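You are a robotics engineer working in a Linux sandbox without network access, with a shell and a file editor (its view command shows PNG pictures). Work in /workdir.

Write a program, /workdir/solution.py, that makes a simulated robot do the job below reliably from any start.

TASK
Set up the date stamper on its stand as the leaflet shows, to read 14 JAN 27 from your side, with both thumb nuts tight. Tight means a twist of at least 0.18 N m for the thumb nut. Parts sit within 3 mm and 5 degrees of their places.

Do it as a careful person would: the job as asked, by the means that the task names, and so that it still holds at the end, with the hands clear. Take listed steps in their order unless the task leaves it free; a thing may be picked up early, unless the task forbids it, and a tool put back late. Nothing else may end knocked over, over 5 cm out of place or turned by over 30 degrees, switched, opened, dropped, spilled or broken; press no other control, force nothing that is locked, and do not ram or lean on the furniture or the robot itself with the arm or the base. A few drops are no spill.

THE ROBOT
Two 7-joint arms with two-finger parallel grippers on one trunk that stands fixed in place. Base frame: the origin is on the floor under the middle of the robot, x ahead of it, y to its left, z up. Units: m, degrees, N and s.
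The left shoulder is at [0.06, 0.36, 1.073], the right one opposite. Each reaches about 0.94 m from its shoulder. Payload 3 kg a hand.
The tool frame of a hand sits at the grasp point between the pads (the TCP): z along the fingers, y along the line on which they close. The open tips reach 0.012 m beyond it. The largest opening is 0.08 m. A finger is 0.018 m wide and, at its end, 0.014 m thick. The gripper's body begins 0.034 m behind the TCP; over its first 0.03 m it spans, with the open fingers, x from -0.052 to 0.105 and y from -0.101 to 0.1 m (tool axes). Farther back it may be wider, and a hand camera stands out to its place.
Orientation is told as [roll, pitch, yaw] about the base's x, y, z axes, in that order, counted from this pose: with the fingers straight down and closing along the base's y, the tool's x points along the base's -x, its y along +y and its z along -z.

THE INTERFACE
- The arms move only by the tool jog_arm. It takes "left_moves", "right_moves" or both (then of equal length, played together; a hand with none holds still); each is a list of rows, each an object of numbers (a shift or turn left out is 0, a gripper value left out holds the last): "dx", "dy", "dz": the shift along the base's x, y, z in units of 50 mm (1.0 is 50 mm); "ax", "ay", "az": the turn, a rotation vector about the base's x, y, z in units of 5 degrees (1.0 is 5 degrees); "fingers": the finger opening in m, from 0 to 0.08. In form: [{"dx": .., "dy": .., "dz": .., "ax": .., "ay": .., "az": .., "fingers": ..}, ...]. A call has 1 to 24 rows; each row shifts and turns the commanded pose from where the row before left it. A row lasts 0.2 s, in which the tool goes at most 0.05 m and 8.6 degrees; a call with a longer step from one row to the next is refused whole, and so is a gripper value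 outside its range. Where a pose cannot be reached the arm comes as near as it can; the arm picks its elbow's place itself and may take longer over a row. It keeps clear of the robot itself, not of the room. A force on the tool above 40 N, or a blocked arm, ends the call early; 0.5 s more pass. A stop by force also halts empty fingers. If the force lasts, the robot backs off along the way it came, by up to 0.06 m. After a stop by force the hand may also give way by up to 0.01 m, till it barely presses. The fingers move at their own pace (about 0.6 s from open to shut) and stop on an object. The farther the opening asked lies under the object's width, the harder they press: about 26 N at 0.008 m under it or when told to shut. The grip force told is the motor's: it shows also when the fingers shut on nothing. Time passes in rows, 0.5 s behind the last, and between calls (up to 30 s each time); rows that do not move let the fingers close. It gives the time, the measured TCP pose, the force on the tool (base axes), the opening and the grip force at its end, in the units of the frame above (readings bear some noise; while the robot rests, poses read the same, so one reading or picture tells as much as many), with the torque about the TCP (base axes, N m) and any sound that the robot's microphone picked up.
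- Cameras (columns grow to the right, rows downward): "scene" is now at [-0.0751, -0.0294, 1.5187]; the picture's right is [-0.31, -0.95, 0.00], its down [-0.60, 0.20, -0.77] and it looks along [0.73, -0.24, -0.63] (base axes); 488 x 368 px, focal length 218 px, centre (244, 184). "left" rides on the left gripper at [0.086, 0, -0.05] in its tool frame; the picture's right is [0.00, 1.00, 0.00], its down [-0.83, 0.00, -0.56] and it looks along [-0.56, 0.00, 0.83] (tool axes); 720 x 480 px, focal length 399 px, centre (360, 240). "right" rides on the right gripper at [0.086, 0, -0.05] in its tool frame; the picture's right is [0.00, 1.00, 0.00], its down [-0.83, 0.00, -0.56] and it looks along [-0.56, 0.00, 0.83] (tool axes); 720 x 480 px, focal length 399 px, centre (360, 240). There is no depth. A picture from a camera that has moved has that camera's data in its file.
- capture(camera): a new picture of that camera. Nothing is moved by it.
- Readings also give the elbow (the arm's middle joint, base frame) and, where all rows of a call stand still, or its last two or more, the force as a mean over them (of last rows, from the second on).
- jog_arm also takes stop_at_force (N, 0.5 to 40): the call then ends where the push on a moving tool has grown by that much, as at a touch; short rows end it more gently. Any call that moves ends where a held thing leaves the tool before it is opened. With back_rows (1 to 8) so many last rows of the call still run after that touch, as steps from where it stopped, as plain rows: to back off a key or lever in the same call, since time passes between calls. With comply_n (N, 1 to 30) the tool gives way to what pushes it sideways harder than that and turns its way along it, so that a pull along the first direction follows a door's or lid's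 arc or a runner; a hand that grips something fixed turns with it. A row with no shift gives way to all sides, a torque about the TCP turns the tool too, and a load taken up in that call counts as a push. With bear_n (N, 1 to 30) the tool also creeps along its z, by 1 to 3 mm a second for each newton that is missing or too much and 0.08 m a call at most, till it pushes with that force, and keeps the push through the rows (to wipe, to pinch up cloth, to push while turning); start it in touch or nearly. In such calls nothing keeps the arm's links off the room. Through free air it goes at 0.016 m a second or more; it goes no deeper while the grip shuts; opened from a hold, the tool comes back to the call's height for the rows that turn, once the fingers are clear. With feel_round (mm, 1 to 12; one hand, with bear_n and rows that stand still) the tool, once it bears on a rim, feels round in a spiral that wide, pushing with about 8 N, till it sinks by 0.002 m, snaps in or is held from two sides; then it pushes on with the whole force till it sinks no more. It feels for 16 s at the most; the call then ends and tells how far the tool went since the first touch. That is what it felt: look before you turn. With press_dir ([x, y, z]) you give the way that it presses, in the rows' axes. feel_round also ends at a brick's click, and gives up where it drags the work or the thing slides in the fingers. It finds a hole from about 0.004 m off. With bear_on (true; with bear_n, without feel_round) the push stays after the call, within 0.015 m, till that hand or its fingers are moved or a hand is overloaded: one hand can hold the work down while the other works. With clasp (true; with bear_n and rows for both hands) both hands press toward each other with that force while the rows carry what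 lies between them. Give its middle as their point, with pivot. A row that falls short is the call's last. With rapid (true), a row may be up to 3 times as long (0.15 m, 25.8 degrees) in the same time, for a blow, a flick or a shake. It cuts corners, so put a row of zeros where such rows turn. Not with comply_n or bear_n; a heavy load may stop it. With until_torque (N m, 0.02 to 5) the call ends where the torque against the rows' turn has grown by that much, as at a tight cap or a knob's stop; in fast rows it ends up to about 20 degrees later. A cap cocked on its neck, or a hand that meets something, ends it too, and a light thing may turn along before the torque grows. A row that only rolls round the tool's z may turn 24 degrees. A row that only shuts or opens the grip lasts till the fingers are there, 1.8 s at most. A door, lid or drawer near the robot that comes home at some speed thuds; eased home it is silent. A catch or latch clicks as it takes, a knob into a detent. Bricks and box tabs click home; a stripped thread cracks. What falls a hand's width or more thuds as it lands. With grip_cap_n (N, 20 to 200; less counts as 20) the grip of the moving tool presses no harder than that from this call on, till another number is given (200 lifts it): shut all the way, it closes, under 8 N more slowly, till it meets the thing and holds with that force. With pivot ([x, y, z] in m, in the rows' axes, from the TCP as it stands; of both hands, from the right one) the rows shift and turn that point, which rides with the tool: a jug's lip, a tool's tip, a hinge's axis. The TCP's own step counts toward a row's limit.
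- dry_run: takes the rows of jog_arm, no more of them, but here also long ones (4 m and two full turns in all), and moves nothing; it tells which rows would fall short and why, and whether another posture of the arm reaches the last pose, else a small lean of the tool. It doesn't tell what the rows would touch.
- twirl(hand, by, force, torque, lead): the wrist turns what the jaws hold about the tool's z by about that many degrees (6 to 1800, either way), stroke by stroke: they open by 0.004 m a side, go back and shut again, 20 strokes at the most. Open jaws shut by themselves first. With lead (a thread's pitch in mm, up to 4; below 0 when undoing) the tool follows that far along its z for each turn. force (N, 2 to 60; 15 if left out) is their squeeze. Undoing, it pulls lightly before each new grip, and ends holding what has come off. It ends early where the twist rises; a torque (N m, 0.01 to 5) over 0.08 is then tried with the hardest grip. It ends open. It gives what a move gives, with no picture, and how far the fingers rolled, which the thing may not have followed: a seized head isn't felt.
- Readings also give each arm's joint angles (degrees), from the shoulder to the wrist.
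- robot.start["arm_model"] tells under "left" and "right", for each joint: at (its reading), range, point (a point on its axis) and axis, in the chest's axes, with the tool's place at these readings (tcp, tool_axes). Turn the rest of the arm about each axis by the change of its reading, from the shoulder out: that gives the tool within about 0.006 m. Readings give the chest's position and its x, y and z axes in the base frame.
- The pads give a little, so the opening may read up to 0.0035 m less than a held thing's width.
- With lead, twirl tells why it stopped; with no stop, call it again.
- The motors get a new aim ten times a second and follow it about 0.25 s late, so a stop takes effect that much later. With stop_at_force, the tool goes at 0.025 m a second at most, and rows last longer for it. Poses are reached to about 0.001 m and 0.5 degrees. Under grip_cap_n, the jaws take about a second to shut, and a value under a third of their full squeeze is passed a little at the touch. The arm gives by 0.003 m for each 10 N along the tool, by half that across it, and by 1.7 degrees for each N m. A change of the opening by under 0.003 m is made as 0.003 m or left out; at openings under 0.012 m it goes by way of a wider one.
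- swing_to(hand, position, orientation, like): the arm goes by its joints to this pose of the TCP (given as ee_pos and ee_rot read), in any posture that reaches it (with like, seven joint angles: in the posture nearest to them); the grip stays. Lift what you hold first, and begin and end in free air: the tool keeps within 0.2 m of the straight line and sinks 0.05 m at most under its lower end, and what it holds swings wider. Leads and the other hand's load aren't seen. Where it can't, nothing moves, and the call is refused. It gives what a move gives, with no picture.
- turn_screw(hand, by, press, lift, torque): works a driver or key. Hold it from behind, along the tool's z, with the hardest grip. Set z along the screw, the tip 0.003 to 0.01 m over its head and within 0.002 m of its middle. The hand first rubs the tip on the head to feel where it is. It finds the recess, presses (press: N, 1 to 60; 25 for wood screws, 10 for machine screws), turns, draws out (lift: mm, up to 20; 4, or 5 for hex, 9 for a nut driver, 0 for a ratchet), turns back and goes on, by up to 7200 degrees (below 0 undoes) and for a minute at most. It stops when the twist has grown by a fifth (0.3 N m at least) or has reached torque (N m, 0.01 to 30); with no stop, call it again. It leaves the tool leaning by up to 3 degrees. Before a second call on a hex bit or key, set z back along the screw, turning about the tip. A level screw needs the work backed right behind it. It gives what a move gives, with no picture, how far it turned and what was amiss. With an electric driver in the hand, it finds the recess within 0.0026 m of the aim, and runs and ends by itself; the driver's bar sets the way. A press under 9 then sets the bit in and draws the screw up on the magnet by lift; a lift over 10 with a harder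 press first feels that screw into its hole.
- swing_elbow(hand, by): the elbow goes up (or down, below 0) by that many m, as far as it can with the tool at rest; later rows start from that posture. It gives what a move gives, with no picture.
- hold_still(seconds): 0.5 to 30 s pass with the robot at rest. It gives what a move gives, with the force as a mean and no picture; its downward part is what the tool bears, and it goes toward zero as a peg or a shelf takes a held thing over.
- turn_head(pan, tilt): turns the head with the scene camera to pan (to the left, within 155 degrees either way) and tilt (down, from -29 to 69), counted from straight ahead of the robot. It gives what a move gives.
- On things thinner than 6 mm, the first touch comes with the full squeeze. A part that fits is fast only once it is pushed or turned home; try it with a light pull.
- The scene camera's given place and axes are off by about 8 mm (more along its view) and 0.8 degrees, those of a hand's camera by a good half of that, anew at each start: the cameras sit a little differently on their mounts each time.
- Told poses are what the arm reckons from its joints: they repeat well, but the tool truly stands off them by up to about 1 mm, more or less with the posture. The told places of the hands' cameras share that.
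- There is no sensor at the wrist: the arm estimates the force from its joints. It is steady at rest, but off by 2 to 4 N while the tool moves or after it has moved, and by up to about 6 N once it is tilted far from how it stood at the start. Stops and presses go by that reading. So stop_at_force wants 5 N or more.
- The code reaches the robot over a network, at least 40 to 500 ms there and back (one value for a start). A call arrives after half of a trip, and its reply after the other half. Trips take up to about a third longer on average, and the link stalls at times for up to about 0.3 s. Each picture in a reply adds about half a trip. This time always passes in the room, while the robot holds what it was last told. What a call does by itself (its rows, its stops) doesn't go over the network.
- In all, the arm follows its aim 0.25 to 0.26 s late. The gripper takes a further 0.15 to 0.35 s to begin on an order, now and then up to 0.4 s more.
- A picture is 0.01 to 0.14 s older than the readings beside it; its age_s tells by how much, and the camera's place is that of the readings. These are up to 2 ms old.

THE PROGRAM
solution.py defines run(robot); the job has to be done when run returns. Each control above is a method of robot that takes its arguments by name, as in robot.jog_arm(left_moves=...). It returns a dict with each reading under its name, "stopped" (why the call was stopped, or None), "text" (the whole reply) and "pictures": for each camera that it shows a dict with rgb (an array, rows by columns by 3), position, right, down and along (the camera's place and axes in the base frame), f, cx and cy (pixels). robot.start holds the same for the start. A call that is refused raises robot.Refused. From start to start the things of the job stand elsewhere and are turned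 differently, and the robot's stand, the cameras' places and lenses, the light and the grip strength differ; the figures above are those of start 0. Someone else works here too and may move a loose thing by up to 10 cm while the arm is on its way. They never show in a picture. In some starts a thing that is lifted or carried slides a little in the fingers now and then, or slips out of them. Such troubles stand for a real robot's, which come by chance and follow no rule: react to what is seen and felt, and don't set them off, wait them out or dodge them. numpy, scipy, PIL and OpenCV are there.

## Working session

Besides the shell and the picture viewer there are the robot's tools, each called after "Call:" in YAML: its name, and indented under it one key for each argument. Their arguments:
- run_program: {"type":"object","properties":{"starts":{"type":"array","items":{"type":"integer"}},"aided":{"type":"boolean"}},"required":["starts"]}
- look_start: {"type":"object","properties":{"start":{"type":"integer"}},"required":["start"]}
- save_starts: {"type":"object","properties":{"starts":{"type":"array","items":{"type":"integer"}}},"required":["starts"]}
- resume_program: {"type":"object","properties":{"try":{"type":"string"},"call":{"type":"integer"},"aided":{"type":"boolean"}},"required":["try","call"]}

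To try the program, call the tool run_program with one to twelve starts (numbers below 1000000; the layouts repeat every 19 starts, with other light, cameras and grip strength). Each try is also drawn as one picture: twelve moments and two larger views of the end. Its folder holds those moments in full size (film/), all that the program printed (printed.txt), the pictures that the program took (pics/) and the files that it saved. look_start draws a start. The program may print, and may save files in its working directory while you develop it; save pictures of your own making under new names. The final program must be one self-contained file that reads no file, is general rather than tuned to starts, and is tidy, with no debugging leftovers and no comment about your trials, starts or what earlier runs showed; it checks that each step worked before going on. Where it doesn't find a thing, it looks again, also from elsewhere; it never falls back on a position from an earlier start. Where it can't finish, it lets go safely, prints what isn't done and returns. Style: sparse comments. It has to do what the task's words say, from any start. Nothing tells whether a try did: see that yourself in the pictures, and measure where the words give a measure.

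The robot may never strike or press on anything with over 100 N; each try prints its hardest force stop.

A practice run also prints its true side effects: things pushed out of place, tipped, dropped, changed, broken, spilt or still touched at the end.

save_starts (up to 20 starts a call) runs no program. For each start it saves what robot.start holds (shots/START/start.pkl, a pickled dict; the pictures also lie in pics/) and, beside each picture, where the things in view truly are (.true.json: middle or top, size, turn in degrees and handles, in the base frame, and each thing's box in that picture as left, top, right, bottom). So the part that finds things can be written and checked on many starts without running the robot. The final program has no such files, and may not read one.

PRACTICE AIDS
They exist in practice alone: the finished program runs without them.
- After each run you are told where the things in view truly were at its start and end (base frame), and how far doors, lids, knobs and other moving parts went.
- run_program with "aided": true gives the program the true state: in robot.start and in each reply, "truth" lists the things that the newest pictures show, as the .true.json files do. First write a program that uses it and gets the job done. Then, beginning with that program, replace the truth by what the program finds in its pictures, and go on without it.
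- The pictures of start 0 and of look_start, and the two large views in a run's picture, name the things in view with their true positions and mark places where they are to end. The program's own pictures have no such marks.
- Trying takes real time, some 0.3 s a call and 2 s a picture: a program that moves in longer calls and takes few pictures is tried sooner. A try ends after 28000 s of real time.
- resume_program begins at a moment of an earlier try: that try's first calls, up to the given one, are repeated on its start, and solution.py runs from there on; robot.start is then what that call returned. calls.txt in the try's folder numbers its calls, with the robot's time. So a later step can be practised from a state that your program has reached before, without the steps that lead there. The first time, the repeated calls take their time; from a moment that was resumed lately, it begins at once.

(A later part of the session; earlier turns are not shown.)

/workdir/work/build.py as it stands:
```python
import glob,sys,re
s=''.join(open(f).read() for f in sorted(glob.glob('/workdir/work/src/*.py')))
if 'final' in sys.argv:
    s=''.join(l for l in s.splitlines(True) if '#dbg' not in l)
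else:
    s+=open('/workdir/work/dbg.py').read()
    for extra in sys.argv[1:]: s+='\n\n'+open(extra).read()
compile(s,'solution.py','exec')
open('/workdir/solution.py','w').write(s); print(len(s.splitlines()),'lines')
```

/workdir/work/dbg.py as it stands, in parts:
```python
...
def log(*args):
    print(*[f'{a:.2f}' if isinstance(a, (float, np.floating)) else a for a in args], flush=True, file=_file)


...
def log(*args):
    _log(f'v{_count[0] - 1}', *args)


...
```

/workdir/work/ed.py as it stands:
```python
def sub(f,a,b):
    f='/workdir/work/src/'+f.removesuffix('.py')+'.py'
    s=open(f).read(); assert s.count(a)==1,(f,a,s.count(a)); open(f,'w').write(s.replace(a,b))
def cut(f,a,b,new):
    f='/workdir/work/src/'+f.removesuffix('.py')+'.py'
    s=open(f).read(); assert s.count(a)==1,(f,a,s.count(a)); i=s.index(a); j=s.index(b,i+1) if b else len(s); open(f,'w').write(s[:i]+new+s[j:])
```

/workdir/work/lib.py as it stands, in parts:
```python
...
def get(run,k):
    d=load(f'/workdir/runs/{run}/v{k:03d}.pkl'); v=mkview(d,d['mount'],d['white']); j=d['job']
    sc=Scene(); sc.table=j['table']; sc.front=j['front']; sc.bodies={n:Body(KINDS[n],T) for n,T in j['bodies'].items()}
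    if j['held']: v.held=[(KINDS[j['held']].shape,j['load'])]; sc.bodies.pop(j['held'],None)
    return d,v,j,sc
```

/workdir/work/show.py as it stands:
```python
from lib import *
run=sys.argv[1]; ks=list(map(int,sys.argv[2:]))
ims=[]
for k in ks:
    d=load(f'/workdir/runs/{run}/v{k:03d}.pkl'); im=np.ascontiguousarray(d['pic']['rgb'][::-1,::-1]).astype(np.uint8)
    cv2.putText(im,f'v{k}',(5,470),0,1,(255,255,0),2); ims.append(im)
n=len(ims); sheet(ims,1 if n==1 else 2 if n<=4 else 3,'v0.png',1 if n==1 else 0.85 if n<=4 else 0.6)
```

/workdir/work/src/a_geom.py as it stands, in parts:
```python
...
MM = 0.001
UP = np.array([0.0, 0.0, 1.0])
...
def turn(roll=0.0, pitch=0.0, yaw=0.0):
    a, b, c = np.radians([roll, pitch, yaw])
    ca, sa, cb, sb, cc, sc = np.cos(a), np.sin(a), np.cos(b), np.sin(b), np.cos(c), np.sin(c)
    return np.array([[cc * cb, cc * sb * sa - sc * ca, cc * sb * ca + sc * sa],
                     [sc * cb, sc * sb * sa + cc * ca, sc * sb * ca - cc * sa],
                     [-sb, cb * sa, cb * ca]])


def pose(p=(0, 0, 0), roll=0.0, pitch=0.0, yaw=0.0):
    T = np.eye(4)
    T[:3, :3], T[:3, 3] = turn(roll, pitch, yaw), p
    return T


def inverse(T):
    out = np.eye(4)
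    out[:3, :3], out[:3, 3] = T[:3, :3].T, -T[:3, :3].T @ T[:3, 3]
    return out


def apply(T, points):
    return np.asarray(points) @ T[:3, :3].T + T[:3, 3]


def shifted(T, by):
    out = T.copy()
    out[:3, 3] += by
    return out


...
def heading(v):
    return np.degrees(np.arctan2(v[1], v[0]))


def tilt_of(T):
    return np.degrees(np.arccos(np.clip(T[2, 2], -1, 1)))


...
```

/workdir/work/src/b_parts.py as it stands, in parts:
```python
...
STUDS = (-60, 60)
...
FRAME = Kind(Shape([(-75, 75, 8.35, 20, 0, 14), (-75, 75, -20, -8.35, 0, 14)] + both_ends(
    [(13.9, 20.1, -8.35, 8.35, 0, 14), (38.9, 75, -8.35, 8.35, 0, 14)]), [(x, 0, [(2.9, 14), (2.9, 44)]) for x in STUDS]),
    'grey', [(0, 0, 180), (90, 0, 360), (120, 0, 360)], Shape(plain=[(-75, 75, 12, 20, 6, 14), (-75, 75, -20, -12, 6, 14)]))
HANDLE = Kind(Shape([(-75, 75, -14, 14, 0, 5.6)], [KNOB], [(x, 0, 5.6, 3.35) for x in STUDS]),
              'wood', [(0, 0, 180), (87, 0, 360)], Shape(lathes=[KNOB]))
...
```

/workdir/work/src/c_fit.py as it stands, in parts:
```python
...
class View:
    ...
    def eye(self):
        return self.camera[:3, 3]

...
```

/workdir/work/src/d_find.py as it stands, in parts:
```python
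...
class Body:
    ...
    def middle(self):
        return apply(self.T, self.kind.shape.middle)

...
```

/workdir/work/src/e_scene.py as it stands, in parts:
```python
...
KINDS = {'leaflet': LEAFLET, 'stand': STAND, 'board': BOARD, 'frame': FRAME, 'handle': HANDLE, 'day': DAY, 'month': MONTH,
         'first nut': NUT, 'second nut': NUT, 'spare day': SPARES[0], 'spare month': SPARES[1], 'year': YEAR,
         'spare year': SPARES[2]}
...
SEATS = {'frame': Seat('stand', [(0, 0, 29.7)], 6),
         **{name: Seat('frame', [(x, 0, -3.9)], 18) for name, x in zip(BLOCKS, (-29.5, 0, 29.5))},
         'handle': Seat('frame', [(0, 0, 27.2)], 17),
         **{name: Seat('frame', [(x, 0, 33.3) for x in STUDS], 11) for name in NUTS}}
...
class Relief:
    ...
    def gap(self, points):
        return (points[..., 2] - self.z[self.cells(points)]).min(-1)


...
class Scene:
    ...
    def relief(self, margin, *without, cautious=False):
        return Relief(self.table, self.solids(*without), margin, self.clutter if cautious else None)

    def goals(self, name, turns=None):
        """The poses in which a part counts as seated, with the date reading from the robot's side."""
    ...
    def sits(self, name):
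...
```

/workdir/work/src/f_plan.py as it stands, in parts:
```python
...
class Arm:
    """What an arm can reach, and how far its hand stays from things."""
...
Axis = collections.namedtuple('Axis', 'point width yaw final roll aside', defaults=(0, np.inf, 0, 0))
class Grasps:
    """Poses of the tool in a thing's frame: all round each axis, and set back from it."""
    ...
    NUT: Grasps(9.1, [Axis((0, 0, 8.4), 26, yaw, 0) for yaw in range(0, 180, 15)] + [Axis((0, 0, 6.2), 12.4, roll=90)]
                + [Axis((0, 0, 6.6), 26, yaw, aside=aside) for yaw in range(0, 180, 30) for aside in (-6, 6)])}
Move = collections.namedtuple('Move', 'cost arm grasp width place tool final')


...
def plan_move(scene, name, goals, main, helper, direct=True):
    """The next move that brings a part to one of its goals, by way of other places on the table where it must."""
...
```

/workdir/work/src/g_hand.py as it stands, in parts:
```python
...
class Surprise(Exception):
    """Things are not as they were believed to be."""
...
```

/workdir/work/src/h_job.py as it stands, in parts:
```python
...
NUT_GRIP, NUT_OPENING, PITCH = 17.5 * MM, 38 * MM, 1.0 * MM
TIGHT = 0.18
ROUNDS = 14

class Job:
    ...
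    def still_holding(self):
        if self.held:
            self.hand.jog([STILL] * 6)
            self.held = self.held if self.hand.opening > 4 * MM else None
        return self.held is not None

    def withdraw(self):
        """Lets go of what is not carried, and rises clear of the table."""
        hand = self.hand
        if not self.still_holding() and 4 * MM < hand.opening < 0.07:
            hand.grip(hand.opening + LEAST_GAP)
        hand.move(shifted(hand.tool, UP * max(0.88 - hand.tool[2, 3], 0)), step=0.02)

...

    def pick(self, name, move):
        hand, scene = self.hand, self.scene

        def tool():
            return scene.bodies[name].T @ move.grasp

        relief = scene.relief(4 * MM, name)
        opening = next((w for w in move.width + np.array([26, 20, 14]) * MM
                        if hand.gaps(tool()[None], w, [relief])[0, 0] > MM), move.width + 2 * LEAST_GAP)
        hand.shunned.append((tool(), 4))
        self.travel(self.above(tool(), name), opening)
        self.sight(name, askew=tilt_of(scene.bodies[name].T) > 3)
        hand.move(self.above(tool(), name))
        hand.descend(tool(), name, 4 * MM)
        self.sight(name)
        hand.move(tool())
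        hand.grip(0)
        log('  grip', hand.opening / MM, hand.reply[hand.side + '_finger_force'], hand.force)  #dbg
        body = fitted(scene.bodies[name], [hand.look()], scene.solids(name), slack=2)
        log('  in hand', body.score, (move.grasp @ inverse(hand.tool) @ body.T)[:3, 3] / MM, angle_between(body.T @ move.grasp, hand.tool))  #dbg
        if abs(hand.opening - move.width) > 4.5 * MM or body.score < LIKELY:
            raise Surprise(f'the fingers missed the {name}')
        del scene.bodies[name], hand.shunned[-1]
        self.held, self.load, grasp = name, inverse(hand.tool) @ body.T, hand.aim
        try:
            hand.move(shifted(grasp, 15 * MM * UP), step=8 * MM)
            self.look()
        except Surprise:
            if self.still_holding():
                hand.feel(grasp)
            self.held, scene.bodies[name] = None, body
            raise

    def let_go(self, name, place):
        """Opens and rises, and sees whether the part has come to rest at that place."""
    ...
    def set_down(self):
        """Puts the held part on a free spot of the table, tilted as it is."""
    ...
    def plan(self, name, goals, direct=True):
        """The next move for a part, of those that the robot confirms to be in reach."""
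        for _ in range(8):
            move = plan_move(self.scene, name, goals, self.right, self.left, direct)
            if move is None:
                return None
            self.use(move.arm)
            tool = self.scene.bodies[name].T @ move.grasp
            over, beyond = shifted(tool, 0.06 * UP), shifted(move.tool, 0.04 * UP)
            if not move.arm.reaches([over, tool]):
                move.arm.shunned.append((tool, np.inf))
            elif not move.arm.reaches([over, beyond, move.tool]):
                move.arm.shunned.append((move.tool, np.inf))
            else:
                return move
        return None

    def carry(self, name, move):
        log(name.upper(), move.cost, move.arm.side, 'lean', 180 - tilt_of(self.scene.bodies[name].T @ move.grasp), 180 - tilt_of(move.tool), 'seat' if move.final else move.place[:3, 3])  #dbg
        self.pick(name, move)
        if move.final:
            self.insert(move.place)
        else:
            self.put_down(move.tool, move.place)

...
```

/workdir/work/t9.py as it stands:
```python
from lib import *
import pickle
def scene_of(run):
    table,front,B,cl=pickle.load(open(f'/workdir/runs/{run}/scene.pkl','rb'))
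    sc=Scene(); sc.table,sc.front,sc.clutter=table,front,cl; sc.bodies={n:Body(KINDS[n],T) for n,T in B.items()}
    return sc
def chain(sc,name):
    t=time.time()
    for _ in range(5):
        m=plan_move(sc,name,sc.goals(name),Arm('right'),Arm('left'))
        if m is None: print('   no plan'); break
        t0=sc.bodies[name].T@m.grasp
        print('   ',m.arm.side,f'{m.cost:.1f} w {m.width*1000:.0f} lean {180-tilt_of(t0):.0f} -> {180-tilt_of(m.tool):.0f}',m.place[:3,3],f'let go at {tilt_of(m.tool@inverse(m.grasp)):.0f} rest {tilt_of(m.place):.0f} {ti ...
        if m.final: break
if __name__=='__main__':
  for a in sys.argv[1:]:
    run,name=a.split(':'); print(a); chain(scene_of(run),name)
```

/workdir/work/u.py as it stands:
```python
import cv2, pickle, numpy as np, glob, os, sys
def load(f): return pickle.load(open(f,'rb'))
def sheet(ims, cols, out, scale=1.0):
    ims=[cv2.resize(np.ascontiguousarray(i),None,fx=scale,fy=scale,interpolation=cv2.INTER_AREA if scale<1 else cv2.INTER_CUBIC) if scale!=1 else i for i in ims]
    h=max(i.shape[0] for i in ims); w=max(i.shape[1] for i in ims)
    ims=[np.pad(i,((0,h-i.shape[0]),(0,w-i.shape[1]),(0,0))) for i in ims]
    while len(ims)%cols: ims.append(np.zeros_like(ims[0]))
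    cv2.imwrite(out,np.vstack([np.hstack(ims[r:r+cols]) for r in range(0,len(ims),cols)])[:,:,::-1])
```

View /workdir/work/v0.png

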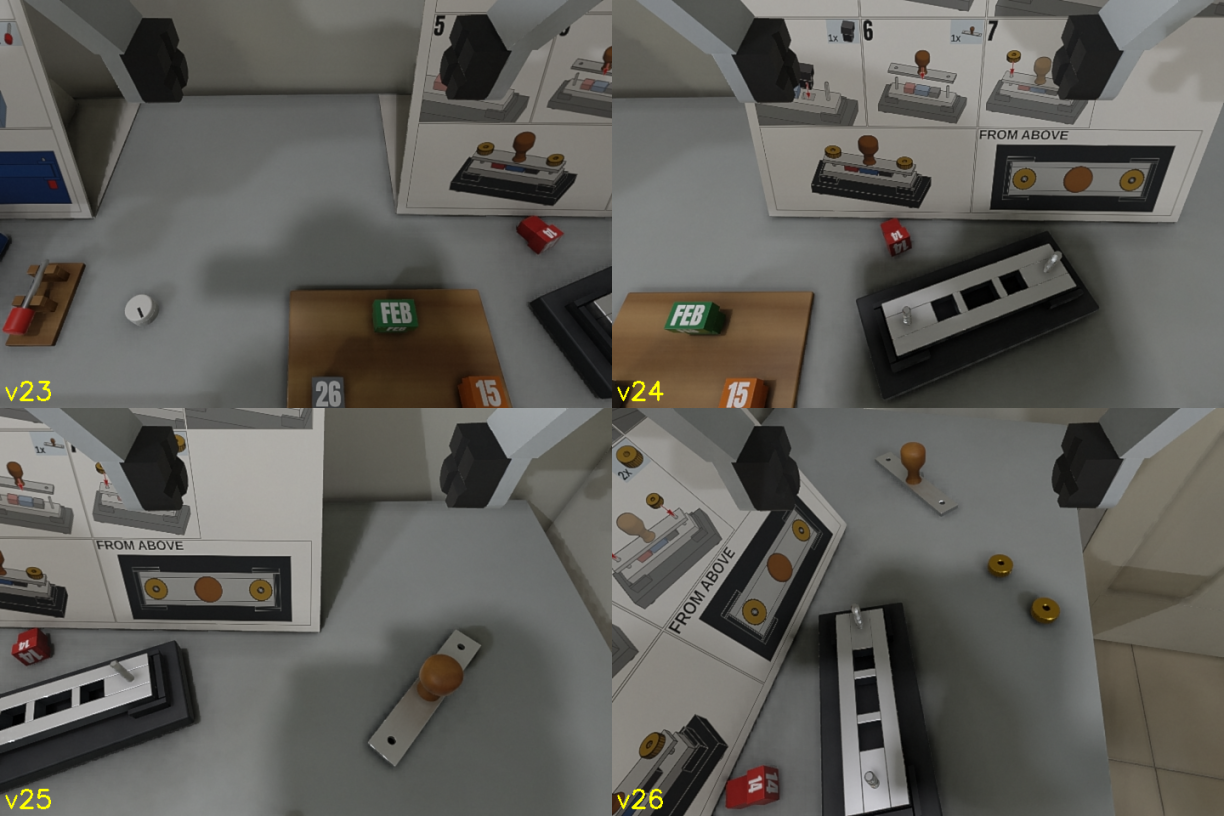

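```bash
cd /workdir/work; cat > e1.py <<'E'
from ed import *
open('/workdir/work/src/f_plan.py','a').write('''

def plan_rescue(scene, name, arms):
    """Any grip that gets hold of a part that is hemmed in, even one that turns it as the fingers close."""
    body = scene.bodies[name]
    cloud, axes = apply(body.T, body.kind.shape.cloud) / MM, []
    holds = apply(body.T, np.multiply(HOLDS[body.kind], MM)) if body.kind in HOLDS else body.middle[None]
    for hold, yaw, rise in itertools.product(holds / MM, range(0, 180, 10), (0, 4)):
        x, y, z = ((cloud - hold) @ turn(yaw=yaw)).T
        y = y[(abs(x) < 12) & (abs(y) < 45) & (z > rise - 8)]
        if len(y) and np.ptp(y) < 52:
            point = hold + turn(yaw=yaw) @ (0, (y.min() + y.max()) / 2, rise)
            axes += [Axis(point, 3 * np.ceil(np.ptp(y) / 3), yaw, aside=aside) for aside in (0, -5, 5)]
    grasps, moves = Grasps(5, axes), []
    reliefs = scene.relief(2 * MM), scene.relief(8 * MM, name, cautious=True)
    for arm in arms:
        costs = grasps.costs(arm, [np.eye(4)], reliefs, scene.front)[0]
        costs += (grasps.widths + np.linalg.norm(grasps.poses[:, :2, 3] - body.middle[:2], axis=1)) / 0.004
        tool = grasps.poses[costs.argmin()]
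        if np.isfinite(costs.min()):
            return Move(costs.min(), arm, inverse(body.T) @ tool, grasps.widths[costs.argmin()], None, tool, False)
    return None
'''.replace('grasps, moves = Grasps(5, axes), []','grasps = Grasps(5, axes)'))
sub('f_plan',"""for aside in (-6, 6)])}
""","""for aside in (-6, 6)])}
HOLDS = {FRAME: [(0, 0, 7), *[(x, 0, 34) for x in STUDS]], HANDLE: [(0, 0, 40), (-45, 0, 3), (45, 0, 3)]}
""")
sub('h_job',"""    def pick(self, name, move):
        hand, scene""","""    def seize(self, name, move):
        hand, scene""")
sub('h_job',"""        log('  grip', hand.opening / MM, hand.reply[hand.side + '_finger_force'], hand.force)  #dbg
""","""        log('  grip', hand.opening / MM, hand.reply[hand.side + '_finger_force'], hand.force)  #dbg

    def rescue(self, name, move):
        \"\"\"Brings a part into the open, where it has to be found anew.\"\"\"
        hand = self.hand
        self.seize(name, move)
        self.held, self.load = name, inverse(hand.tool) @ self.scene.bodies.pop(name).T
        hand.move(shifted(hand.aim, 0.09 * UP), step=12 * MM)
        if self.still_holding():
            self.set_down()
        self.scene.bodies.pop(name, None)
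        raise Surprise(f'the {name} was hemmed in')

    def pick(self, name, move):
        hand, scene = self.hand, self.scene
        self.seize(name, move)
""")
sub('h_job',"""            move = plan_move(self.scene, name, goals, self.right, self.left, direct)
            if move is None:
""","""            move = plan_move(self.scene, name, goals, self.right, self.left, direct)
            if move is None and direct:
                move = plan_rescue(self.scene, name, (self.right, self.left))
            if move is None:
""")
sub('h_job',"""'seat' if move.final else move.place[:3, 3])  #dbg
        self.pick(name, move)
""","""'seat' if move.final else 'RESCUE' if move.place is None else move.place[:3, 3])  #dbg
        if move.place is None:
            return self.rescue(name, move)
        self.pick(name, move)
""")
sub('h_job',"self.hand.opening > 4 * MM else None","self.hand.opening > THINNEST else None")
sub('h_job',"and 4 * MM < hand.opening < 0.07","and THINNEST < hand.opening < 0.07")
sub('h_job',"TIGHT = 0.18\n","TIGHT, THINNEST = 0.18, 2 * MM\n")
E
python3 e1.py; cat > t11.py <<'E'
from t9 import *
for a in sys.argv[1:]:
    run,name=a.split(':'); sc=scene_of(run); t=time.time(); m=plan_rescue(sc,name,[Arm('right'),Arm('left')])
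    print(a,f'{time.time()-t:.1f}s',m and (m.arm.side,round(m.cost,1),m.width,m.tool[:3,3]/MM,m.tool[:3,2],heading(m.tool[:,1])))
E
python3 t11.py 027_start63:day 025_start44:frame 025_start44:year "025_start51:first nut" 025_start44:handle; grep -h "left the tool" -A1 ../runs/02[67]*/log.txt | head -0; python3 - <<'E'
import pickle,glob
for r,k in (('026_start59',12),('026_start59',44),('027_start63',19)):
    print(pickle.load(open(f'/workdir/runs/{r}/v{k:03d}.pkl','rb'))['w'])
E
```

```text
027_start63:day 0.7s ('right', np.float64(11.9), np.float64(0.036000000000000004), array([ 812.21, -303.04,  747.97]), array([ 0.09, -0.02, -1.  ]), np.float64(80.00000000000001))
025_start44:frame 1.5s ('right', np.float64(16.4), np.float64(0.006), array([ 775.44, -174.69,  777.84]), array([ 0.,  0., -1.]), np.float64(90.0))
025_start44:year 0.7s None
025_start51:first nut 0.6s ('right', np.float64(4.7), np.float64(0.015), array([ 825.2 , -589.69,  749.83]), array([ 0.17,  0.03, -0.98]), np.float64(100.0))
025_start44:handle 1.2s ('right', np.float64(8.3), np.float64(0.033), array([ 764.58, -687.77,  778.53]), array([-0.,  0., -1.]), np.float64(-140.0))
0.0798
0.0801
0.0799
```

```bash
cd /workdir/work; cat t3.py | head -30; cat > t12.py <<'E'
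from t9 import *
def log(*a): pass
rng=np.random.default_rng(int(sys.argv[1])); out=[]
def layout(L):
    table,front,B,cl=pickle.load(open(f'scene{L}.pkl','rb'))
    sc=Scene(); sc.table,sc.front,sc.clutter=table,front,cl; sc.bodies={n:Body(KINDS[n],T) for n,T in B.items()}; return sc
for it in range(int(sys.argv[2])):
    L=it%19; sc=layout(L); name=str(rng.choice(list(SEATS)))
    for e in itertools.takewhile(lambda p:p!=name,SEATS): sc.bodies[e]=Body(KINDS[e],sc.goals(e)[0])
    kind=KINDS[name]; rel=sc.relief(1*MM,name); S=sc.bodies['stand'].T
    for _ in range(300):
        rest=kind.rests[0 if kind.long else rng.integers(len(kind.rests))][0]
        p=S[:3,3]+(rng.uniform(0.0,0.14),rng.uniform(-0.2,0.2),0)
        T=pose((p[0],p[1],sc.table),yaw=rng.uniform(0,360))@rest
        lf=apply(inverse(sc.bodies['leaflet'].T),apply(T,kind.shape.middle))
        if rel.gap(apply(T,kind.shape.skin))>-0.5*MM and (lf[2]>0 or abs(lf[0])>0.21): break
    sc.bodies[name]=Body(kind,T); m=plan_rescue(sc,name,[Arm('right'),Arm('left')])
    foot=sc.bodies['leaflet'].T; q=apply(inverse(pose(foot[:3,3],yaw=heading(foot[:,0]))),sc.bodies[name].middle)/MM; s=apply(inverse(S),sc.bodies[name].middle)/MM
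    out.append((name,m is not None))
    if m is None: print(L,name,'mid',(sc.bodies[name].middle/MM).round(),'to foot',round(-q[1]),'along leaflet',round(q[0]),'stand',abs(s[:2]).round(),'tilt',round(tilt_of(T)),flush=True)
for n in SEATS: print(n,sum(o for k,o in out if k==n),'/',sum(1 for k,o in out if k==n))
E
python3 t12.py 1 190
```

```text
from lib import *
def scene_of(s):
    sc=Scene(); sc.table,sc.front,B,sc.clutter=load(f'scene{s}.pkl'); sc.bodies={n:Body(KINDS[n],T) for n,T in B.items()}; return sc
def dry(sc):
    R,L=Arm('right'),Arm('left'); out=[]
    for name in SEATS:
        for k in range(5):
            m=plan_move(sc,name,sc.goals(name),R,L)
            if m is None: out.append(name+' NONE'); sc.bodies[name].T=sc.goals(name)[0]; break
            tool=sc.bodies[name].T@m.grasp; sc.bodies[name].T=m.place
            if m.final:
                if m.cost>4: out.append(f'{name} c{m.cost:.0f} z{m.grasp[2,3]*1000:.0f};')
                break
            out.append(f'{name} {m.arm.side} c{m.cost:.0f} lean {180-tilt_of(tool):.0f} rest {tilt_of(m.place):.0f};')
    return out
if __name__=='__main__':
    for s in range(19):
        t=time.time(); out=dry(scene_of(s)); print(s,f'{time.time()-t:.1f}s',*out)
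5 month mid [ 883. -504.  745.] to foot -50 along leaflet 242 stand [155. 109.] tilt 83
14 second nut mid [ 803. -238.  743.] to foot 35 along leaflet -72 stand [114.  33.] tilt 90
7 second nut mid [ 815. -432.  737.] to foot 26 along leaflet 104 stand [90. 60.] tilt 0
14 first nut mid [ 858. -545.  736.] to foot -21 along leaflet 235 stand [183. 128.] tilt 0
18 month mid [ 806. -421.  745.] to foot 35 along leaflet 118 stand [121.  33.] tilt 83
2 month mid [ 813. -177.  741.] to foot 26 along leaflet -133 stand [119.  42.] tilt 81
9 first nut mid [ 776. -403.  742.] to foot 69 along leaflet 98 stand [110.  15.] tilt 90
10 second nut mid [ 823. -305.  736.] to foot 16 along leaflet 3 stand [22. 89.] tilt 0
0 year mid [ 761. -215.  739.] to foot 68 along leaflet -64 stand [118.  12.] tilt 81
12 month mid [ 836. -496.  745.] to foot 50 along leaflet 135 stand [123.   5.] tilt 180
17 second nut mid [ 764. -438.  743.] to foot 36 along leaflet 150 stand [ 8. 91.] tilt 90
0 first nut mid [ 805. -266.  742.] to foot 23 along leaflet -14 stand [70. 58.] tilt 90
1 second nut mid [ 892. -131.  742.] to foot -49 along leaflet -227 stand [213.  99.] tilt 90
3 first nut mid [ 803. -282.  735.] to foot 38 along leaflet -68 stand [37. 57.] tilt 0
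11 second nut mid [ 779. -453.  735.] to foot 67 along leaflet 149 stand [113.   4.] tilt 180
18 day mid [ 778. -406.  745.] to foot 63 along leaflet 104 stand [108.   5.] tilt 0
3 first nut mid [ 805. -388.  735.] to foot 37 along leaflet 38 stand [69. 66.] tilt 180
8 second nut mid [ 784. -300.  736.] to foot 48 along leaflet -25 stand [42. 70.] tilt 0
3 day mid [ 820. -367.  740.] to foot 22 along leaflet 17 stand [47. 79.] tilt 83
6 second nut mid [ 814. -312.  735.] to foot 22 along leaflet -67 stand [33. 90.] tilt 180
8 second nut mid [ 810. -379.  743.] to foot 20 along leaflet 54 stand [41. 67.] tilt 90
12 first nut mid [ 822. -497.  735.] to foot 65 along leaflet 137 stand [123.   9.] tilt 0
15 second nut mid [ 823. -308.  743.] to foot 20 along leaflet -20 stand [18. 55.] tilt 90
16 second nut mid [ 842. -506.  735.] to foot -27 along leaflet 234 stand [158.  83.] tilt 0
18 first nut mid [ 822. -409.  736.] to foot 18 along leaflet 107 stand [109.  49.] tilt 180
frame 24 / 24
day 22 / 24
month 24 / 28
year 27 / 28
handle 25 / 25
first nut 13 / 20
second nut 30 / 41
```

```bash
cd /workdir/work; python3 build.py drop.py
```

```text
1755 lines
```

Call:
run_program:
  starts: [63,44,67,68,69,70]

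```text
start 63: the program ran to its end; ended at 853 s after 439 calls; force stops 0; side effects: none; picture: runs/028_start63/film.png
truly, at the start (base frame, m): stamp stand middle [0.741, -0.374, 0.747], turned 110.0 degrees; type frame middle [0.601, -0.338, 0.752], turned -86.0 degrees; month block middle [0.602, -0.222, 0.745], turned 36.0 degrees; day block middle [0.796, -0.111, 0.745], turned -160.0 degrees; year block middle [0.612, -0.084, 0.745], turned -131.0 degrees; stamp handle middle [0.765, -0.688, 0.757], turned 138.0 degrees; thumb nut middle [0.644, -0.551, 0.736], turned -89.0 degrees; thumb nut middle [0.598, -0.5, 0.736], turned 168.0 degrees; year block middle [0.672, -0.09, 0.753], turned -90.0 degrees; pressing arm middle [0.625, 0.146, 0.751], turned -90.0 degrees; day block middle [0.672, -0.2, 0.753], turned -90.0 degrees; month block middle [0.727, -0.145, 0.753], turned -90.0 degrees; type board middle [0.7, -0.145, 0.734], turned -90.0 degrees; timer knob middle [0.74, 0.07, 0.738], turned -55.0 degrees; hinge pin middle [0.749, 0.16, 0.755], turned -90.0 degrees; pin rest middle [0.749, 0.16, 0.743], turned -90.0 degrees
truly, at the end (base frame, m): stamp stand middle [0.741, -0.374, 0.747], turned 110.0 degrees; type frame middle [0.741, -0.374, 0.782], turned 110.0 degrees; month block middle [0.741, -0.373, 0.771], turned -70.0 degrees; day block middle [0.73, -0.346, 0.771], turned -70.0 degrees; year block middle [0.751, -0.401, 0.771], turned -70.0 degrees; stamp handle middle [0.741, -0.373, 0.814], turned 110.0 degrees; thumb nut middle [0.72, -0.318, 0.8], turned 154.0 degrees; thumb nut middle [0.761, -0.43, 0.799], turned -151.0 degrees; heating strip middle [0.62, 0.405, 0.748], turned -90.0 degrees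; strip rest middle [0.62, 0.405, 0.738], turned -90.0 degrees; sealing machine body middle [0.76, 0.36, 0.781], turned -90.0 degrees
Looking again: the arm was stopped (stopped in row 4 (right hand): the held thing left the tool; the commanded pose is now the measured one)
The stamper is set up, and both nuts are tight.

start 44: the program ran to its end; ended at 710 s after 362 calls; force stops 0; side effects: none; picture: runs/028_start44/film.png
truly, at the start (base frame, m): stamp stand middle [0.741, -0.374, 0.747], turned 110.0 degrees; type frame middle [0.601, -0.338, 0.752], turned -86.0 degrees; month block middle [0.602, -0.222, 0.745], turned 36.0 degrees; day block middle [0.796, -0.111, 0.745], turned -160.0 degrees; year block middle [0.612, -0.084, 0.745], turned -131.0 degrees; stamp handle middle [0.765, -0.688, 0.757], turned 138.0 degrees; thumb nut middle [0.644, -0.551, 0.736], turned -89.0 degrees; thumb nut middle [0.598, -0.5, 0.736], turned 168.0 degrees; year block middle [0.672, -0.09, 0.753], turned -90.0 degrees; day block middle [0.672, -0.2, 0.753], turned -90.0 degrees; type board middle [0.7, -0.145, 0.734], turned -90.0 degrees; month block middle [0.727, -0.145, 0.753], turned -90.0 degrees; pressing arm middle [0.625, 0.146, 0.751], turned -90.0 degrees; timer knob middle [0.74, 0.07, 0.738], turned -55.0 degrees; hinge pin middle [0.749, 0.16, 0.755], turned -90.0 degrees; pin rest middle [0.749, 0.16, 0.743], turned -90.0 degrees
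truly, at the end (base frame, m): 
Looking again: the month is not where it was
Looking again: there is no way to take the year to its place
Looking again: there is no way to take the year to its place
Looking again: there is no way to take the year to its place
Looking again: there is no way to take the year to its place
Looking again: there is no way to take the year to its place
Looking again: there is no way to take the year to its place
Looking again: there is no way to take the year to its place
Not done: the year is not seated; the handle is not seated; the first nut is not seated; the second nut is not seated; the first nut is not tight; the second nut is not tight

start 67: the program ran to its end; ended at 781 s after 457 calls; force stops 0; side effects: none; picture: runs/028_start67/film.png
truly, at the start (base frame, m): stamp stand middle [0.731, -0.31, 0.747], turned -73.0 degrees; type frame middle [0.621, -0.318, 0.752], turned -83.0 degrees; month block middle [0.822, 0.018, 0.745], turned -44.0 degrees; day block middle [0.624, 0.025, 0.745], turned 102.0 degrees; year block middle [0.596, -0.174, 0.745], turned -136.0 degrees; stamp handle middle [0.73, -0.57, 0.757], turned -67.0 degrees; thumb nut middle [0.641, -0.52, 0.736], turned -57.0 degrees; thumb nut middle [0.609, -0.574, 0.736], turned 176.0 degrees; pressing arm middle [0.625, 0.196, 0.751], turned -90.0 degrees; year block middle [0.672, -0.04, 0.753], turned -90.0 degrees
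truly, at the end (base frame, m): stamp stand middle [0.731, -0.31, 0.747], turned -73.0 degrees; type frame middle [0.731, -0.31, 0.782], turned 107.0 degrees; month block middle [0.731, -0.309, 0.772], turned -73.0 degrees; day block middle [0.723, -0.281, 0.771], turned -73.0 degrees; year block middle [0.74, -0.337, 0.771], turned -73.0 degrees; stamp handle middle [0.731, -0.309, 0.814], turned -73.0 degrees; thumb nut middle [0.714, -0.252, 0.8], turned -113.0 degrees; thumb nut middle [0.748, -0.367, 0.799], turned -144.0 degrees; heating strip middle [0.62, 0.455, 0.748], turned -90.0 degrees; strip rest middle [0.62, 0.455, 0.738], turned -90.0 degrees; insulating bar middle [0.615, 0.665, 0.736], turned -90.0 degrees; pressing arm middle [0.625, 0.196, 0.751], turned -90.0 degrees; sealing machine body middle [0.76, 0.41, 0.781], turned -90.0 degrees
The stamper is set up, and both nuts are tight.

start 68: the program ran to its end; ended at 1324 s after 749 calls; force stops 0; side effects: none; picture: runs/028_start68/film.png
truly, at the start (base frame, m): stamp stand middle [0.737, -0.348, 0.747], turned -67.0 degrees; type frame middle [0.617, -0.273, 0.752], turned -95.0 degrees; month block middle [0.678, 0.081, 0.745], turned -139.0 degrees; day block middle [0.819, -0.035, 0.745], turned 169.0 degrees; year block middle [0.803, -0.138, 0.745], turned -44.0 degrees; stamp handle middle [0.814, -0.645, 0.757], turned -136.0 degrees; thumb nut middle [0.744, -0.543, 0.736], turned 50.0 degrees; year block middle [0.672, -0.04, 0.753], turned -90.0 degrees; month block middle [0.727, -0.095, 0.753], turned -90.0 degrees; day block middle [0.672, -0.15, 0.753], turned -90.0 degrees; type board middle [0.7, -0.095, 0.734], turned -90.0 degrees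; timer knob middle [0.74, 0.12, 0.738], turned -55.0 degrees; pressing arm middle [0.625, 0.196, 0.751], turned -90.0 degrees; door middle [0.0, -0.922, 0.999], turned to 0.0 degrees (shut 0.0, open 100.0); hinge pin middle [0.749, 0.21, 0.755], turned -90.0 degrees; pin rest middle [0.749, 0.21, 0.743], turned -90.0 degrees
truly, at the end (base frame, m): stamp stand middle [0.752, -0.322, 0.747], turned -67.0 degrees; type frame middle [0.752, -0.322, 0.782], turned 112.0 degrees; month block middle [0.752, -0.321, 0.772], turned -68.0 degrees; day block middle [0.741, -0.294, 0.771], turned -68.0 degrees; year block middle [0.763, -0.348, 0.771], turned -68.0 degrees; stamp handle middle [0.752, -0.321, 0.814], turned -68.0 degrees; thumb nut middle [0.729, -0.266, 0.8], turned -70.0 degrees; thumb nut middle [0.775, -0.377, 0.799], turned 59.0 degrees; heating strip middle [0.62, 0.455, 0.748], turned -90.0 degrees; strip rest middle [0.62, 0.455, 0.738], turned -90.0 degrees; insulating bar middle [0.615, 0.665, 0.736], turned -90.0 degrees; pressing arm middle [0.625, 0.196, 0.751], turned -90.0 degrees; sealing machine body middle [0.76, 0.41, 0.781], turned -90.0 degrees
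truly, parts that move: door turns from 0 (shut) to 100 (open) degrees: 0 at the start, 0 to 0 on the way, 0 at the end
Looking again: the stand is not where it was
Looking again: the arm was stopped (stopped in row 10 (right hand): the held thing left the tool; the commanded pose is now the measured one)
Looking again: the arm was stopped (stopped in row 7 (right hand): the held thing left the tool; the commanded pose is now the measured one)
Looking again: the arm was stopped (stopped in row 6 (right hand): the held thing left the tool; the commanded pose is now the measured one)
Looking again: the arm was stopped (stopped in row 3 (right hand): the held thing left the tool; the commanded pose is now the measured one)
Looking again: the arm was stopped (stopped in row 6 (right hand): the held thing left the tool; the commanded pose is now the measured one)
The stamper is set up, and both nuts are tight.

start 69: the program ran to its end; ended at 762 s after 435 calls; force stops 0; side effects: none; picture: runs/028_start69/film.png
truly, at the start (base frame, m): stamp stand middle [0.82, -0.373, 0.747], turned -84.0 degrees; type frame middle [0.684, -0.413, 0.752], turned -86.0 degrees; month block middle [0.742, -0.384, 0.745], turned 85.0 degrees; day block middle [0.677, -0.307, 0.745], turned -145.0 degrees; year block middle [0.643, -0.103, 0.745], turned -58.0 degrees; stamp handle middle [0.687, -0.694, 0.757], turned 97.0 degrees; thumb nut middle [0.733, -0.272, 0.736], turned -170.0 degrees; thumb nut middle [0.628, -0.522, 0.736], turned -159.0 degrees; year block middle [0.722, -0.09, 0.753], turned -90.0 degrees; pressing arm middle [0.675, 0.146, 0.751], turned -90.0 degrees; day block middle [0.722, -0.2, 0.753], turned -90.0 degrees; type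 board middle [0.75, -0.145, 0.734], turned -90.0 degrees; month block middle [0.777, -0.145, 0.753], turned -90.0 degrees; timer knob middle [0.79, 0.07, 0.738], turned -55.0 degrees; hinge pin middle [0.799, 0.16, 0.755], turned -90.0 degrees; pin rest middle [0.799, 0.16, 0.743], turned -90.0 degrees
truly, at the end (base frame, m): stamp stand middle [0.82, -0.373, 0.747], turned -84.0 degrees; type frame middle [0.821, -0.373, 0.782], turned 96.0 degrees; month block middle [0.821, -0.372, 0.771], turned -85.0 degrees; day block middle [0.818, -0.343, 0.771], turned -85.0 degrees; year block middle [0.824, -0.402, 0.771], turned -85.0 degrees; stamp handle middle [0.821, -0.372, 0.814], turned 96.0 degrees; thumb nut middle [0.827, -0.433, 0.799], turned 108.0 degrees; thumb nut middle [0.815, -0.313, 0.8], turned 67.0 degrees; heating strip middle [0.67, 0.405, 0.748], turned -90.0 degrees; strip rest middle [0.67, 0.405, 0.738], turned -90.0 degrees; insulating bar middle [0.665, 0.615, 0.736], turned -90.0 degrees
Looking again: the day is not where it was
The stamper is set up, and both nuts are tight.

start 70: the program ran to its end; ended at 1149 s after 561 calls; force stops 0; side effects: none; picture: runs/028_start70/film.png
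truly, at the start (base frame, m): stamp stand middle [0.673, -0.345, 0.747], turned -82.0 degrees; type frame middle [0.735, -0.584, 0.752], turned 149.0 degrees; month block middle [0.789, -0.225, 0.745], turned -101.0 degrees; day block middle [0.819, 0.001, 0.745], turned -151.0 degrees; year block middle [0.823, -0.121, 0.745], turned -142.0 degrees; stamp handle middle [0.765, -0.401, 0.757], turned -96.0 degrees; thumb nut middle [0.588, -0.256, 0.736], turned -93.0 degrees; thumb nut middle [0.696, -0.696, 0.736], turned -37.0 degrees; pressing arm middle [0.625, 0.146, 0.751], turned -90.0 degrees; year block middle [0.672, -0.09, 0.753], turned -90.0 degrees; hinge pin middle [0.749, 0.16, 0.755], turned -90.0 degrees; day block middle [0.672, -0.2, 0.753], turned -90.0 degrees; timer knob middle [0.74, 0.07, 0.738], turned -55.0 degrees; pin rest middle [0.749, 0.16, 0.743], turned -90.0 degrees; type board middle [0.7, -0.145, 0.734], turned -90.0 degrees; month block middle [0.727, -0.145, 0.753], turned -90.0 degrees
truly, at the end (base frame, m): stamp stand middle [0.673, -0.345, 0.747], turned -82.0 degrees; type frame middle [0.733, -0.353, 0.769], turned -38.0 degrees; month block middle [0.732, -0.353, 0.762], turned -39.0 degrees; day block middle [0.709, -0.334, 0.769], turned -38.0 degrees; year block middle [0.754, -0.371, 0.754], turned -38.0 degrees; stamp handle middle [0.745, -0.352, 0.802], turned -39.0 degrees; thumb nut middle [0.784, -0.389, 0.775], turned -156.0 degrees; heating strip middle [0.62, 0.405, 0.748], turned -90.0 degrees; strip rest middle [0.62, 0.405, 0.738], turned -90.0 degrees; insulating bar middle [0.615, 0.615, 0.736], turned -90.0 degrees; sealing machine body middle [0.76, 0.36, 0.781], turned -90.0 degrees
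Looking again: the arm was stopped (stopped in row 4 (right hand): the held thing left the tool; the commanded pose is now the measured one)
Looking again: the arm was stopped (stopped in row 5 (right hand): the held thing left the tool; the commanded pose is now the measured one)
Looking again: the arm was stopped (stopped in row 4 (right hand): the held thing left the tool; the commanded pose is now the measured one)
Looking again: the arm was stopped (stopped in row 4 (right hand): the held thing left the tool; the commanded pose is now the measured one)
Looking again: the arm was stopped (stopped in row 13 (right hand): the held thing left the tool; the commanded pose is now the measured one)
Looking again: the arm was stopped (stopped in row 12 (right hand): the held thing left the tool; the commanded pose is now the measured one)
Looking again: not found: frame, month, handle
Not done: the frame is not seated; the day is not seated; the month is not seated; the year is not seated; the handle is not seated; the first nut is not seated; the second nut is not seated; the first nut is not tight; the second nut is not tight
```

```bash
cd /workdir/runs; grep -v "confirm\|in hand\|short" 028_start70/log.txt | cut -c1-230 | sed 's/; the commanded pose is now the measured one//; s/(right hand)//' | grep -v "held 0\|SURPRISE the arm was" | tail -48; echo; grep "STOPPED\|lean" 028_start68/log.txt | cut -c1-200 | sed 's/; the commanded pose is now the measured one//; s/(right hand)//'; grep "lean\|SURP" 028_start44/log.txt | cut -c1-100 | head -12
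```

```text
v38   grip 20.20 21.00 [1.6 0.2 2.7]
v42   sunk [0.38 0.12 0.24] [-0.1  0.7  2.1]
v43 MONTH 11.43 right lean 0.01 0.00 [ 0.71 -0.    0.73]
v45   grip 30.40 22.00 [0.1 1.4 2.1]
v47   down [ 0.8  -0.3  -0.27] [-0.3 -2.   7.1]
v48 MONTH 1.43 right lean 0.00 0.02 seat
v50   grip 20.20 20.90 [-0.5 -1.   2.1]
v54   sunk [ 0.57 -0.26  0.24] [-0.3  0.2  1.5]
v55 YEAR 16.87 right lean 15.00 15.00 [ 0.71 -0.01  0.73]
v57   grip 21.60 20.40 [-0.4 -0.1  1.6]
v59   felt [1.5  0.62 5.41] [-0.7  0.1  3. ]
v59   felt [1.1  0.82 5.31] [ 0.1 -0.8  3.1]
v59   down [1.1  0.82 2.48] [ 0.1 -0.8  3.1]
v60 YEAR 3.30 right lean 0.00 0.03 seat
v62   grip 20.50 21.10 [ 0.5 -0.8  2.4]
v66   sunk [0.28 0.18 0.35] [ 0.8 -1.2  2.3]
v70 HANDLE 0.83 right lean 0.01 0.06 seat
v72   grip 30.80 20.60 [-0.5 -1.   2.8]
v74   STOPPED: stopped in row 5 : the held thing left the tool [ 765.7 -400.7  860.1] [1.2 0.  3.4]
v82 table 729.47 front 0.55 leaflet 0.72; stand 0.68; board 0.57; first nut 0.67; second nut 0.66; spare day 0.75; spare month 0.77; spare year 0.82; frame 0.74; day 0.94; month 0.65; year 0.69; handle 0.68;
v85 HANDLE 0.83 right lean 0.01 0.09 seat
v87   grip 30.80 21.50 [-1.2 -0.7  0.6]
v91   sunk [0.19 0.49 0.1 ] [ 1.4 -1.1  2.5]
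v92 FIRST NUT 4.21 right lean 0.00 0.10 seat
v94   grip 25.10 21.30 [ 0.4 -0.4  2. ]
v98   sunk [ 0.17  0.13 -0.18] [-0.1 -0.5  2.9]
v102   gauge 0.68 [ 681.19 -404.03  798.49] over seat 5.85 arc 105
v104   gauge 0.66 [ 680.36 -403.6   794.31] over seat 1.64 arc 100
v107   gauge 0.67 [ 680.31 -404.21  793.25] over seat 0.55 arc 85
v107 SECOND NUT 1.20 right lean 0.00 0.08 seat
v109   grip 24.60 21.30 [2.1 0.5 2.7]
v111   STOPPED: stopped in row 4 : the held thing left the tool [ 695.2 -695.9  867. ] [ 1.  -2.1  1.1]
v119 table 729.47 front 0.55 leaflet 0.74; stand 0.66; board 0.56; spare day 0.72; spare month 0.77; spare year 0.79; frame 0.80; handle 0.69; first nut 0.67; day 1.00; month 1.00; second nut 0.68; year 1.00;
v122   gauge 0.67 [ 680.43 -404.33  793.24] over seat 0.53 arc 85
v122 SECOND NUT 57.07 right lean 50.00 25.00 [ 0.7  -0.58  0.74]
v124   grip 24.60 21.10 [ 0.8 -1.2  2. ]
v126   STOPPED: stopped in row 4 : the held thing left the tool [ 749.8 -672.2  811.4] [-0.3 -0.6  0.6]
v134 table 729.47 front 0.55 leaflet 0.73; stand 0.66; board 0.57; spare day 0.72; spare month 0.78; spare year 0.80; frame 0.80; handle 0.66; first nut 0.69; day 1.00; month 1.00; second nut 0.67; year 1.00;
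v137   gauge 0.68 [ 680.81 -404.54  793.24] over seat 0.53 arc 85
v137 SECOND NUT 59.05 right lean 50.00 25.00 [ 0.7  -0.61  0.74]
v139   grip 25.10 21.30 [-0.1 -0.7  0.6]
v141   STOPPED: stopped in row 13 : the held thing left the tool [ 700.  -617.7  793. ] [ 2.6 -0.3  2. ]
v157 table 729.47 front 0.55 leaflet 0.73; stand 0.65; board 0.51; spare day 0.76; spare month 0.78; spare year 0.79; frame 0.72; handle 0.67; first nut 0.65; day 1.00; month 1.00; second nut 0.61; year 1.00;
v157 FIRST NUT 1.69 right lean 0.04 0.11 seat
v159   grip 24.60 21.50 [1.6 0.6 1.8]
v161   STOPPED: stopped in row 12 : the held thing left the tool [ 675.6 -363.2  871.3] [ 1.9 -2.2  0. ]
v177 table 729.47 front 0.55 leaflet 0.73; stand 0.70; board 0.53; spare day 0.73; spare month 0.77; spare year 0.75; first nut 0.54; day 0.37; second nut 0.51; year 0.36;
v177 SURPRISE not found: frame, month, handle

v7 FRAME 6.77 right lean 0.01 0.01 seat
v22 FRAME 1.99 right lean 0.42 0.01 seat
v29 DAY 15.25 right lean 20.00 20.00 [ 0.7  -0.43  0.73]
v34 DAY 0.58 right lean 0.00 0.01 seat
v41 MONTH 3.28 right lean 0.00 0.01 seat
v45   STOPPED: stopped in row 10 : the held thing left the tool [ 743.3 -271.4  846.5] [-0.6 -0.3 -0.9]
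v53 MONTH 1.90 right lean 0.01 0.01 seat
v60 YEAR 14.58 right lean 15.00 15.00 [ 0.79 -0.47  0.73]
v65 YEAR 2.58 right lean 0.00 0.02 seat
v75 HANDLE 11.33 right lean 10.00 10.00 [ 0.74 -0.65  0.73]
v79   STOPPED: stopped in row 7 : the held thing left the tool [ 749.9 -646.5  815.6] [ 0.2  0.7 -0.3]
v90 HANDLE 16.27 right lean 22.08 65.00 [ 0.74 -0.65  0.73]
v95 HANDLE 0.00 right lean 0.00 0.04 seat
v102 FIRST NUT 0.00 right lean 0.00 0.05 seat
v106   STOPPED: stopped in row 6 : the held thing left the tool [ 728.4 -491.5  868.7] [-0.2 -0.3  0. ]
v114 FIRST NUT 12.79 right lean 17.20 10.00 [ 0.79 -0.5   0.73]
v119 FIRST NUT 0.00 right lean 0.00 0.06 seat
v123   STOPPED: stopped in row 3 : the held thing left the tool [ 785.8 -503.2  838.5] [-0.4 -1.4  0.4]
v131 FIRST NUT 0.00 right lean 0.00 0.07 seat
v146 SECOND NUT 0.00 right lean 0.00 0.04 seat
v150   STOPPED: stopped in row 6 : the held thing left the tool [ 750.7 -505.2  833.5] [-0.5 -0.6  0.3]
v161 SECOND NUT 55.96 right lean 50.00 25.00 [ 0.7  -0.52  0.74]
v166 SECOND NUT 21.93 right lean 50.00 25.00 [ 0.7  -0.52  0.73]
v171 SECOND NUT 0.00 right lean 0.00 0.05 seat
v39 FRAME 0.91 right lean 13.65 0.02 seat
v46 DAY 0.89 right lean 0.01 0.01 seat
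v53 MONTH 39.86 right lean 24.43 52.00 [ 0.7  -0.56  0.74]
v58 SURPRISE the month is not where it was
v66 MONTH 16.32 right lean 28.00 55.00 [ 0.7  -0.57  0.73]
v71 MONTH 0.58 right lean 0.00 0.01 seat
v78 SURPRISE there is no way to take the year to its place
v86 SURPRISE there is no way to take the year to its place
v94 SURPRISE there is no way to take the year to its place
v102 SURPRISE there is no way to take the year to its place
v110 SURPRISE there is no way to take the year to its place
v118 SURPRISE there is no way to take the year to its place
```

```bash
cd /workdir/work; sed -n '/^v141   STOPPED/,/^v161/p' ../runs/028_start70/log.txt | cut -c1-150 | grep -v "spare\|leaflet 0\|board"; python3 - <<'E'
from lib import *
for k in (141,150,158):
    d,v,j,sc=get('028_start70',k)
    print(k,{n:((sc.bodies[n].middle/MM).round(1),round(tilt_of(sc.bodies[n].T)),round(heading(sc.bodies[n].T[:,0]),1),n in SEATS and sc.sits(n)) for n in ('stand','frame','handle','first nut','second nut') if n in sc.bodies})
E
python3 show.py 028_start70 143 147 151 158
```

```text
v141   STOPPED: stopped in row 13 (right hand): the held thing left the tool; the commanded pose is now the measured one [ 700.  -617.7  793. ] [ 2.6 
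v141 SURPRISE the arm was stopped (stopped in row 13 (right hand): the held thing left the tool; the commanded pose is now the measured one)
v149     confirm stand 0.65 [ 0.14 -0.    0.01] 0.01
v149     confirm frame 0.78 [-0.53  0.34 -0.  ] 0.06
v149     confirm handle 0.67 [-0.01 -0.07  0.01] 0.06
v149     confirm first nut 0.68 [ 0.07  0.35 -0.  ] 0.27
v149     confirm day 0.30 [ 1.13 -1.45  0.  ] 5.50
v149     confirm month 0.39 [-0.57  0.05  0.  ] 0.49
v149     confirm year 0.37 [ 0.09  0.69 -0.  ] 0.06
v157     confirm stand 0.65 [-0.24 -0.4  -0.01] 0.02
v157     confirm frame 0.72 [ 0.2   0.66 -0.01] 0.05
v157     confirm handle 0.67 [-0.01 -0.33  0.01] 0.11
v157     confirm first nut 0.65 [ 0.02 -0.5  -0.02] 1.44
v157     confirm day 0.43 [-0.21 -0.79  0.  ] 0.54
v157     confirm month 0.43 [-0.17 -0.74 -0.  ] 0.70
v157     confirm second nut 0.25 [-0.05 -0.52 -0.  ] 3.63
v157     confirm year 0.34 [-0.29 -1.92 -0.  ] 0.88
v157 FIRST NUT 1.69 right lean 0.04 0.11 seat
v158     confirm first nut 0.63 [0.05 0.15 0.  ] 7.89
v159     confirm first nut 0.61 [-0.17  0.03  0.  ] 5.27
v159   grip 24.60 21.50 [1.6 0.6 1.8]
v160   in hand 0.58 [ 0.04 -0.13 -0.2 ] 0.23
v161     held 0.48 [-0.04 -0.09  0.62] 0.35 0.60 [-0.59 -0.26 -0.36] 5.48
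141 {'stand': (array([ 672.9, -344.4,  747.1]), 0, np.float64(97.9), False), 'frame': (array([ 673.2, -344.8,  781.3]), 0, np.float64(-82.5), True), 'handle': (array([ 672.6, -344.4,  813.4]), 0, np.float64(97.1), True), 'first nut': (array([ 680.8, -404.5,  799.4]), 0, np.float64(152.9), True)}
150 {'stand': (array([ 673. , -344.4,  747.1]), 0, np.float64(97.9), False), 'frame': (array([ 672.8, -344.5,  781.3]), 0, np.float64(-82.4), True), 'handle': (array([ 672.2, -344.1,  813.4]), 0, np.float64(97.2), True), 'first nut': (array([ 680.5, -403.9,  799.4]), 0, np.float64(153.2), True), 'second nut': (array([ 680.4, -411.5,  788.6]), 36, np.float64(75.6), False)}
158 {'stand': (array([ 672.8, -344.8,  747.1]), 0, np.float64(97.9), False), 'frame': (array([ 672.8, -344.3,  781.3]), 0, np.float64(-82.5), True), 'handle': (array([ 672.1, -344.2,  813.4]), 0, np.float64(97.3), True), 'first nut': (array([ 680.5, -404.1,  799.4]), 0, np.float64(154.6), False), 'second nut': (array([ 679.5, -403.9,  790.9]), 5, np.float64(123.0), False)}
```

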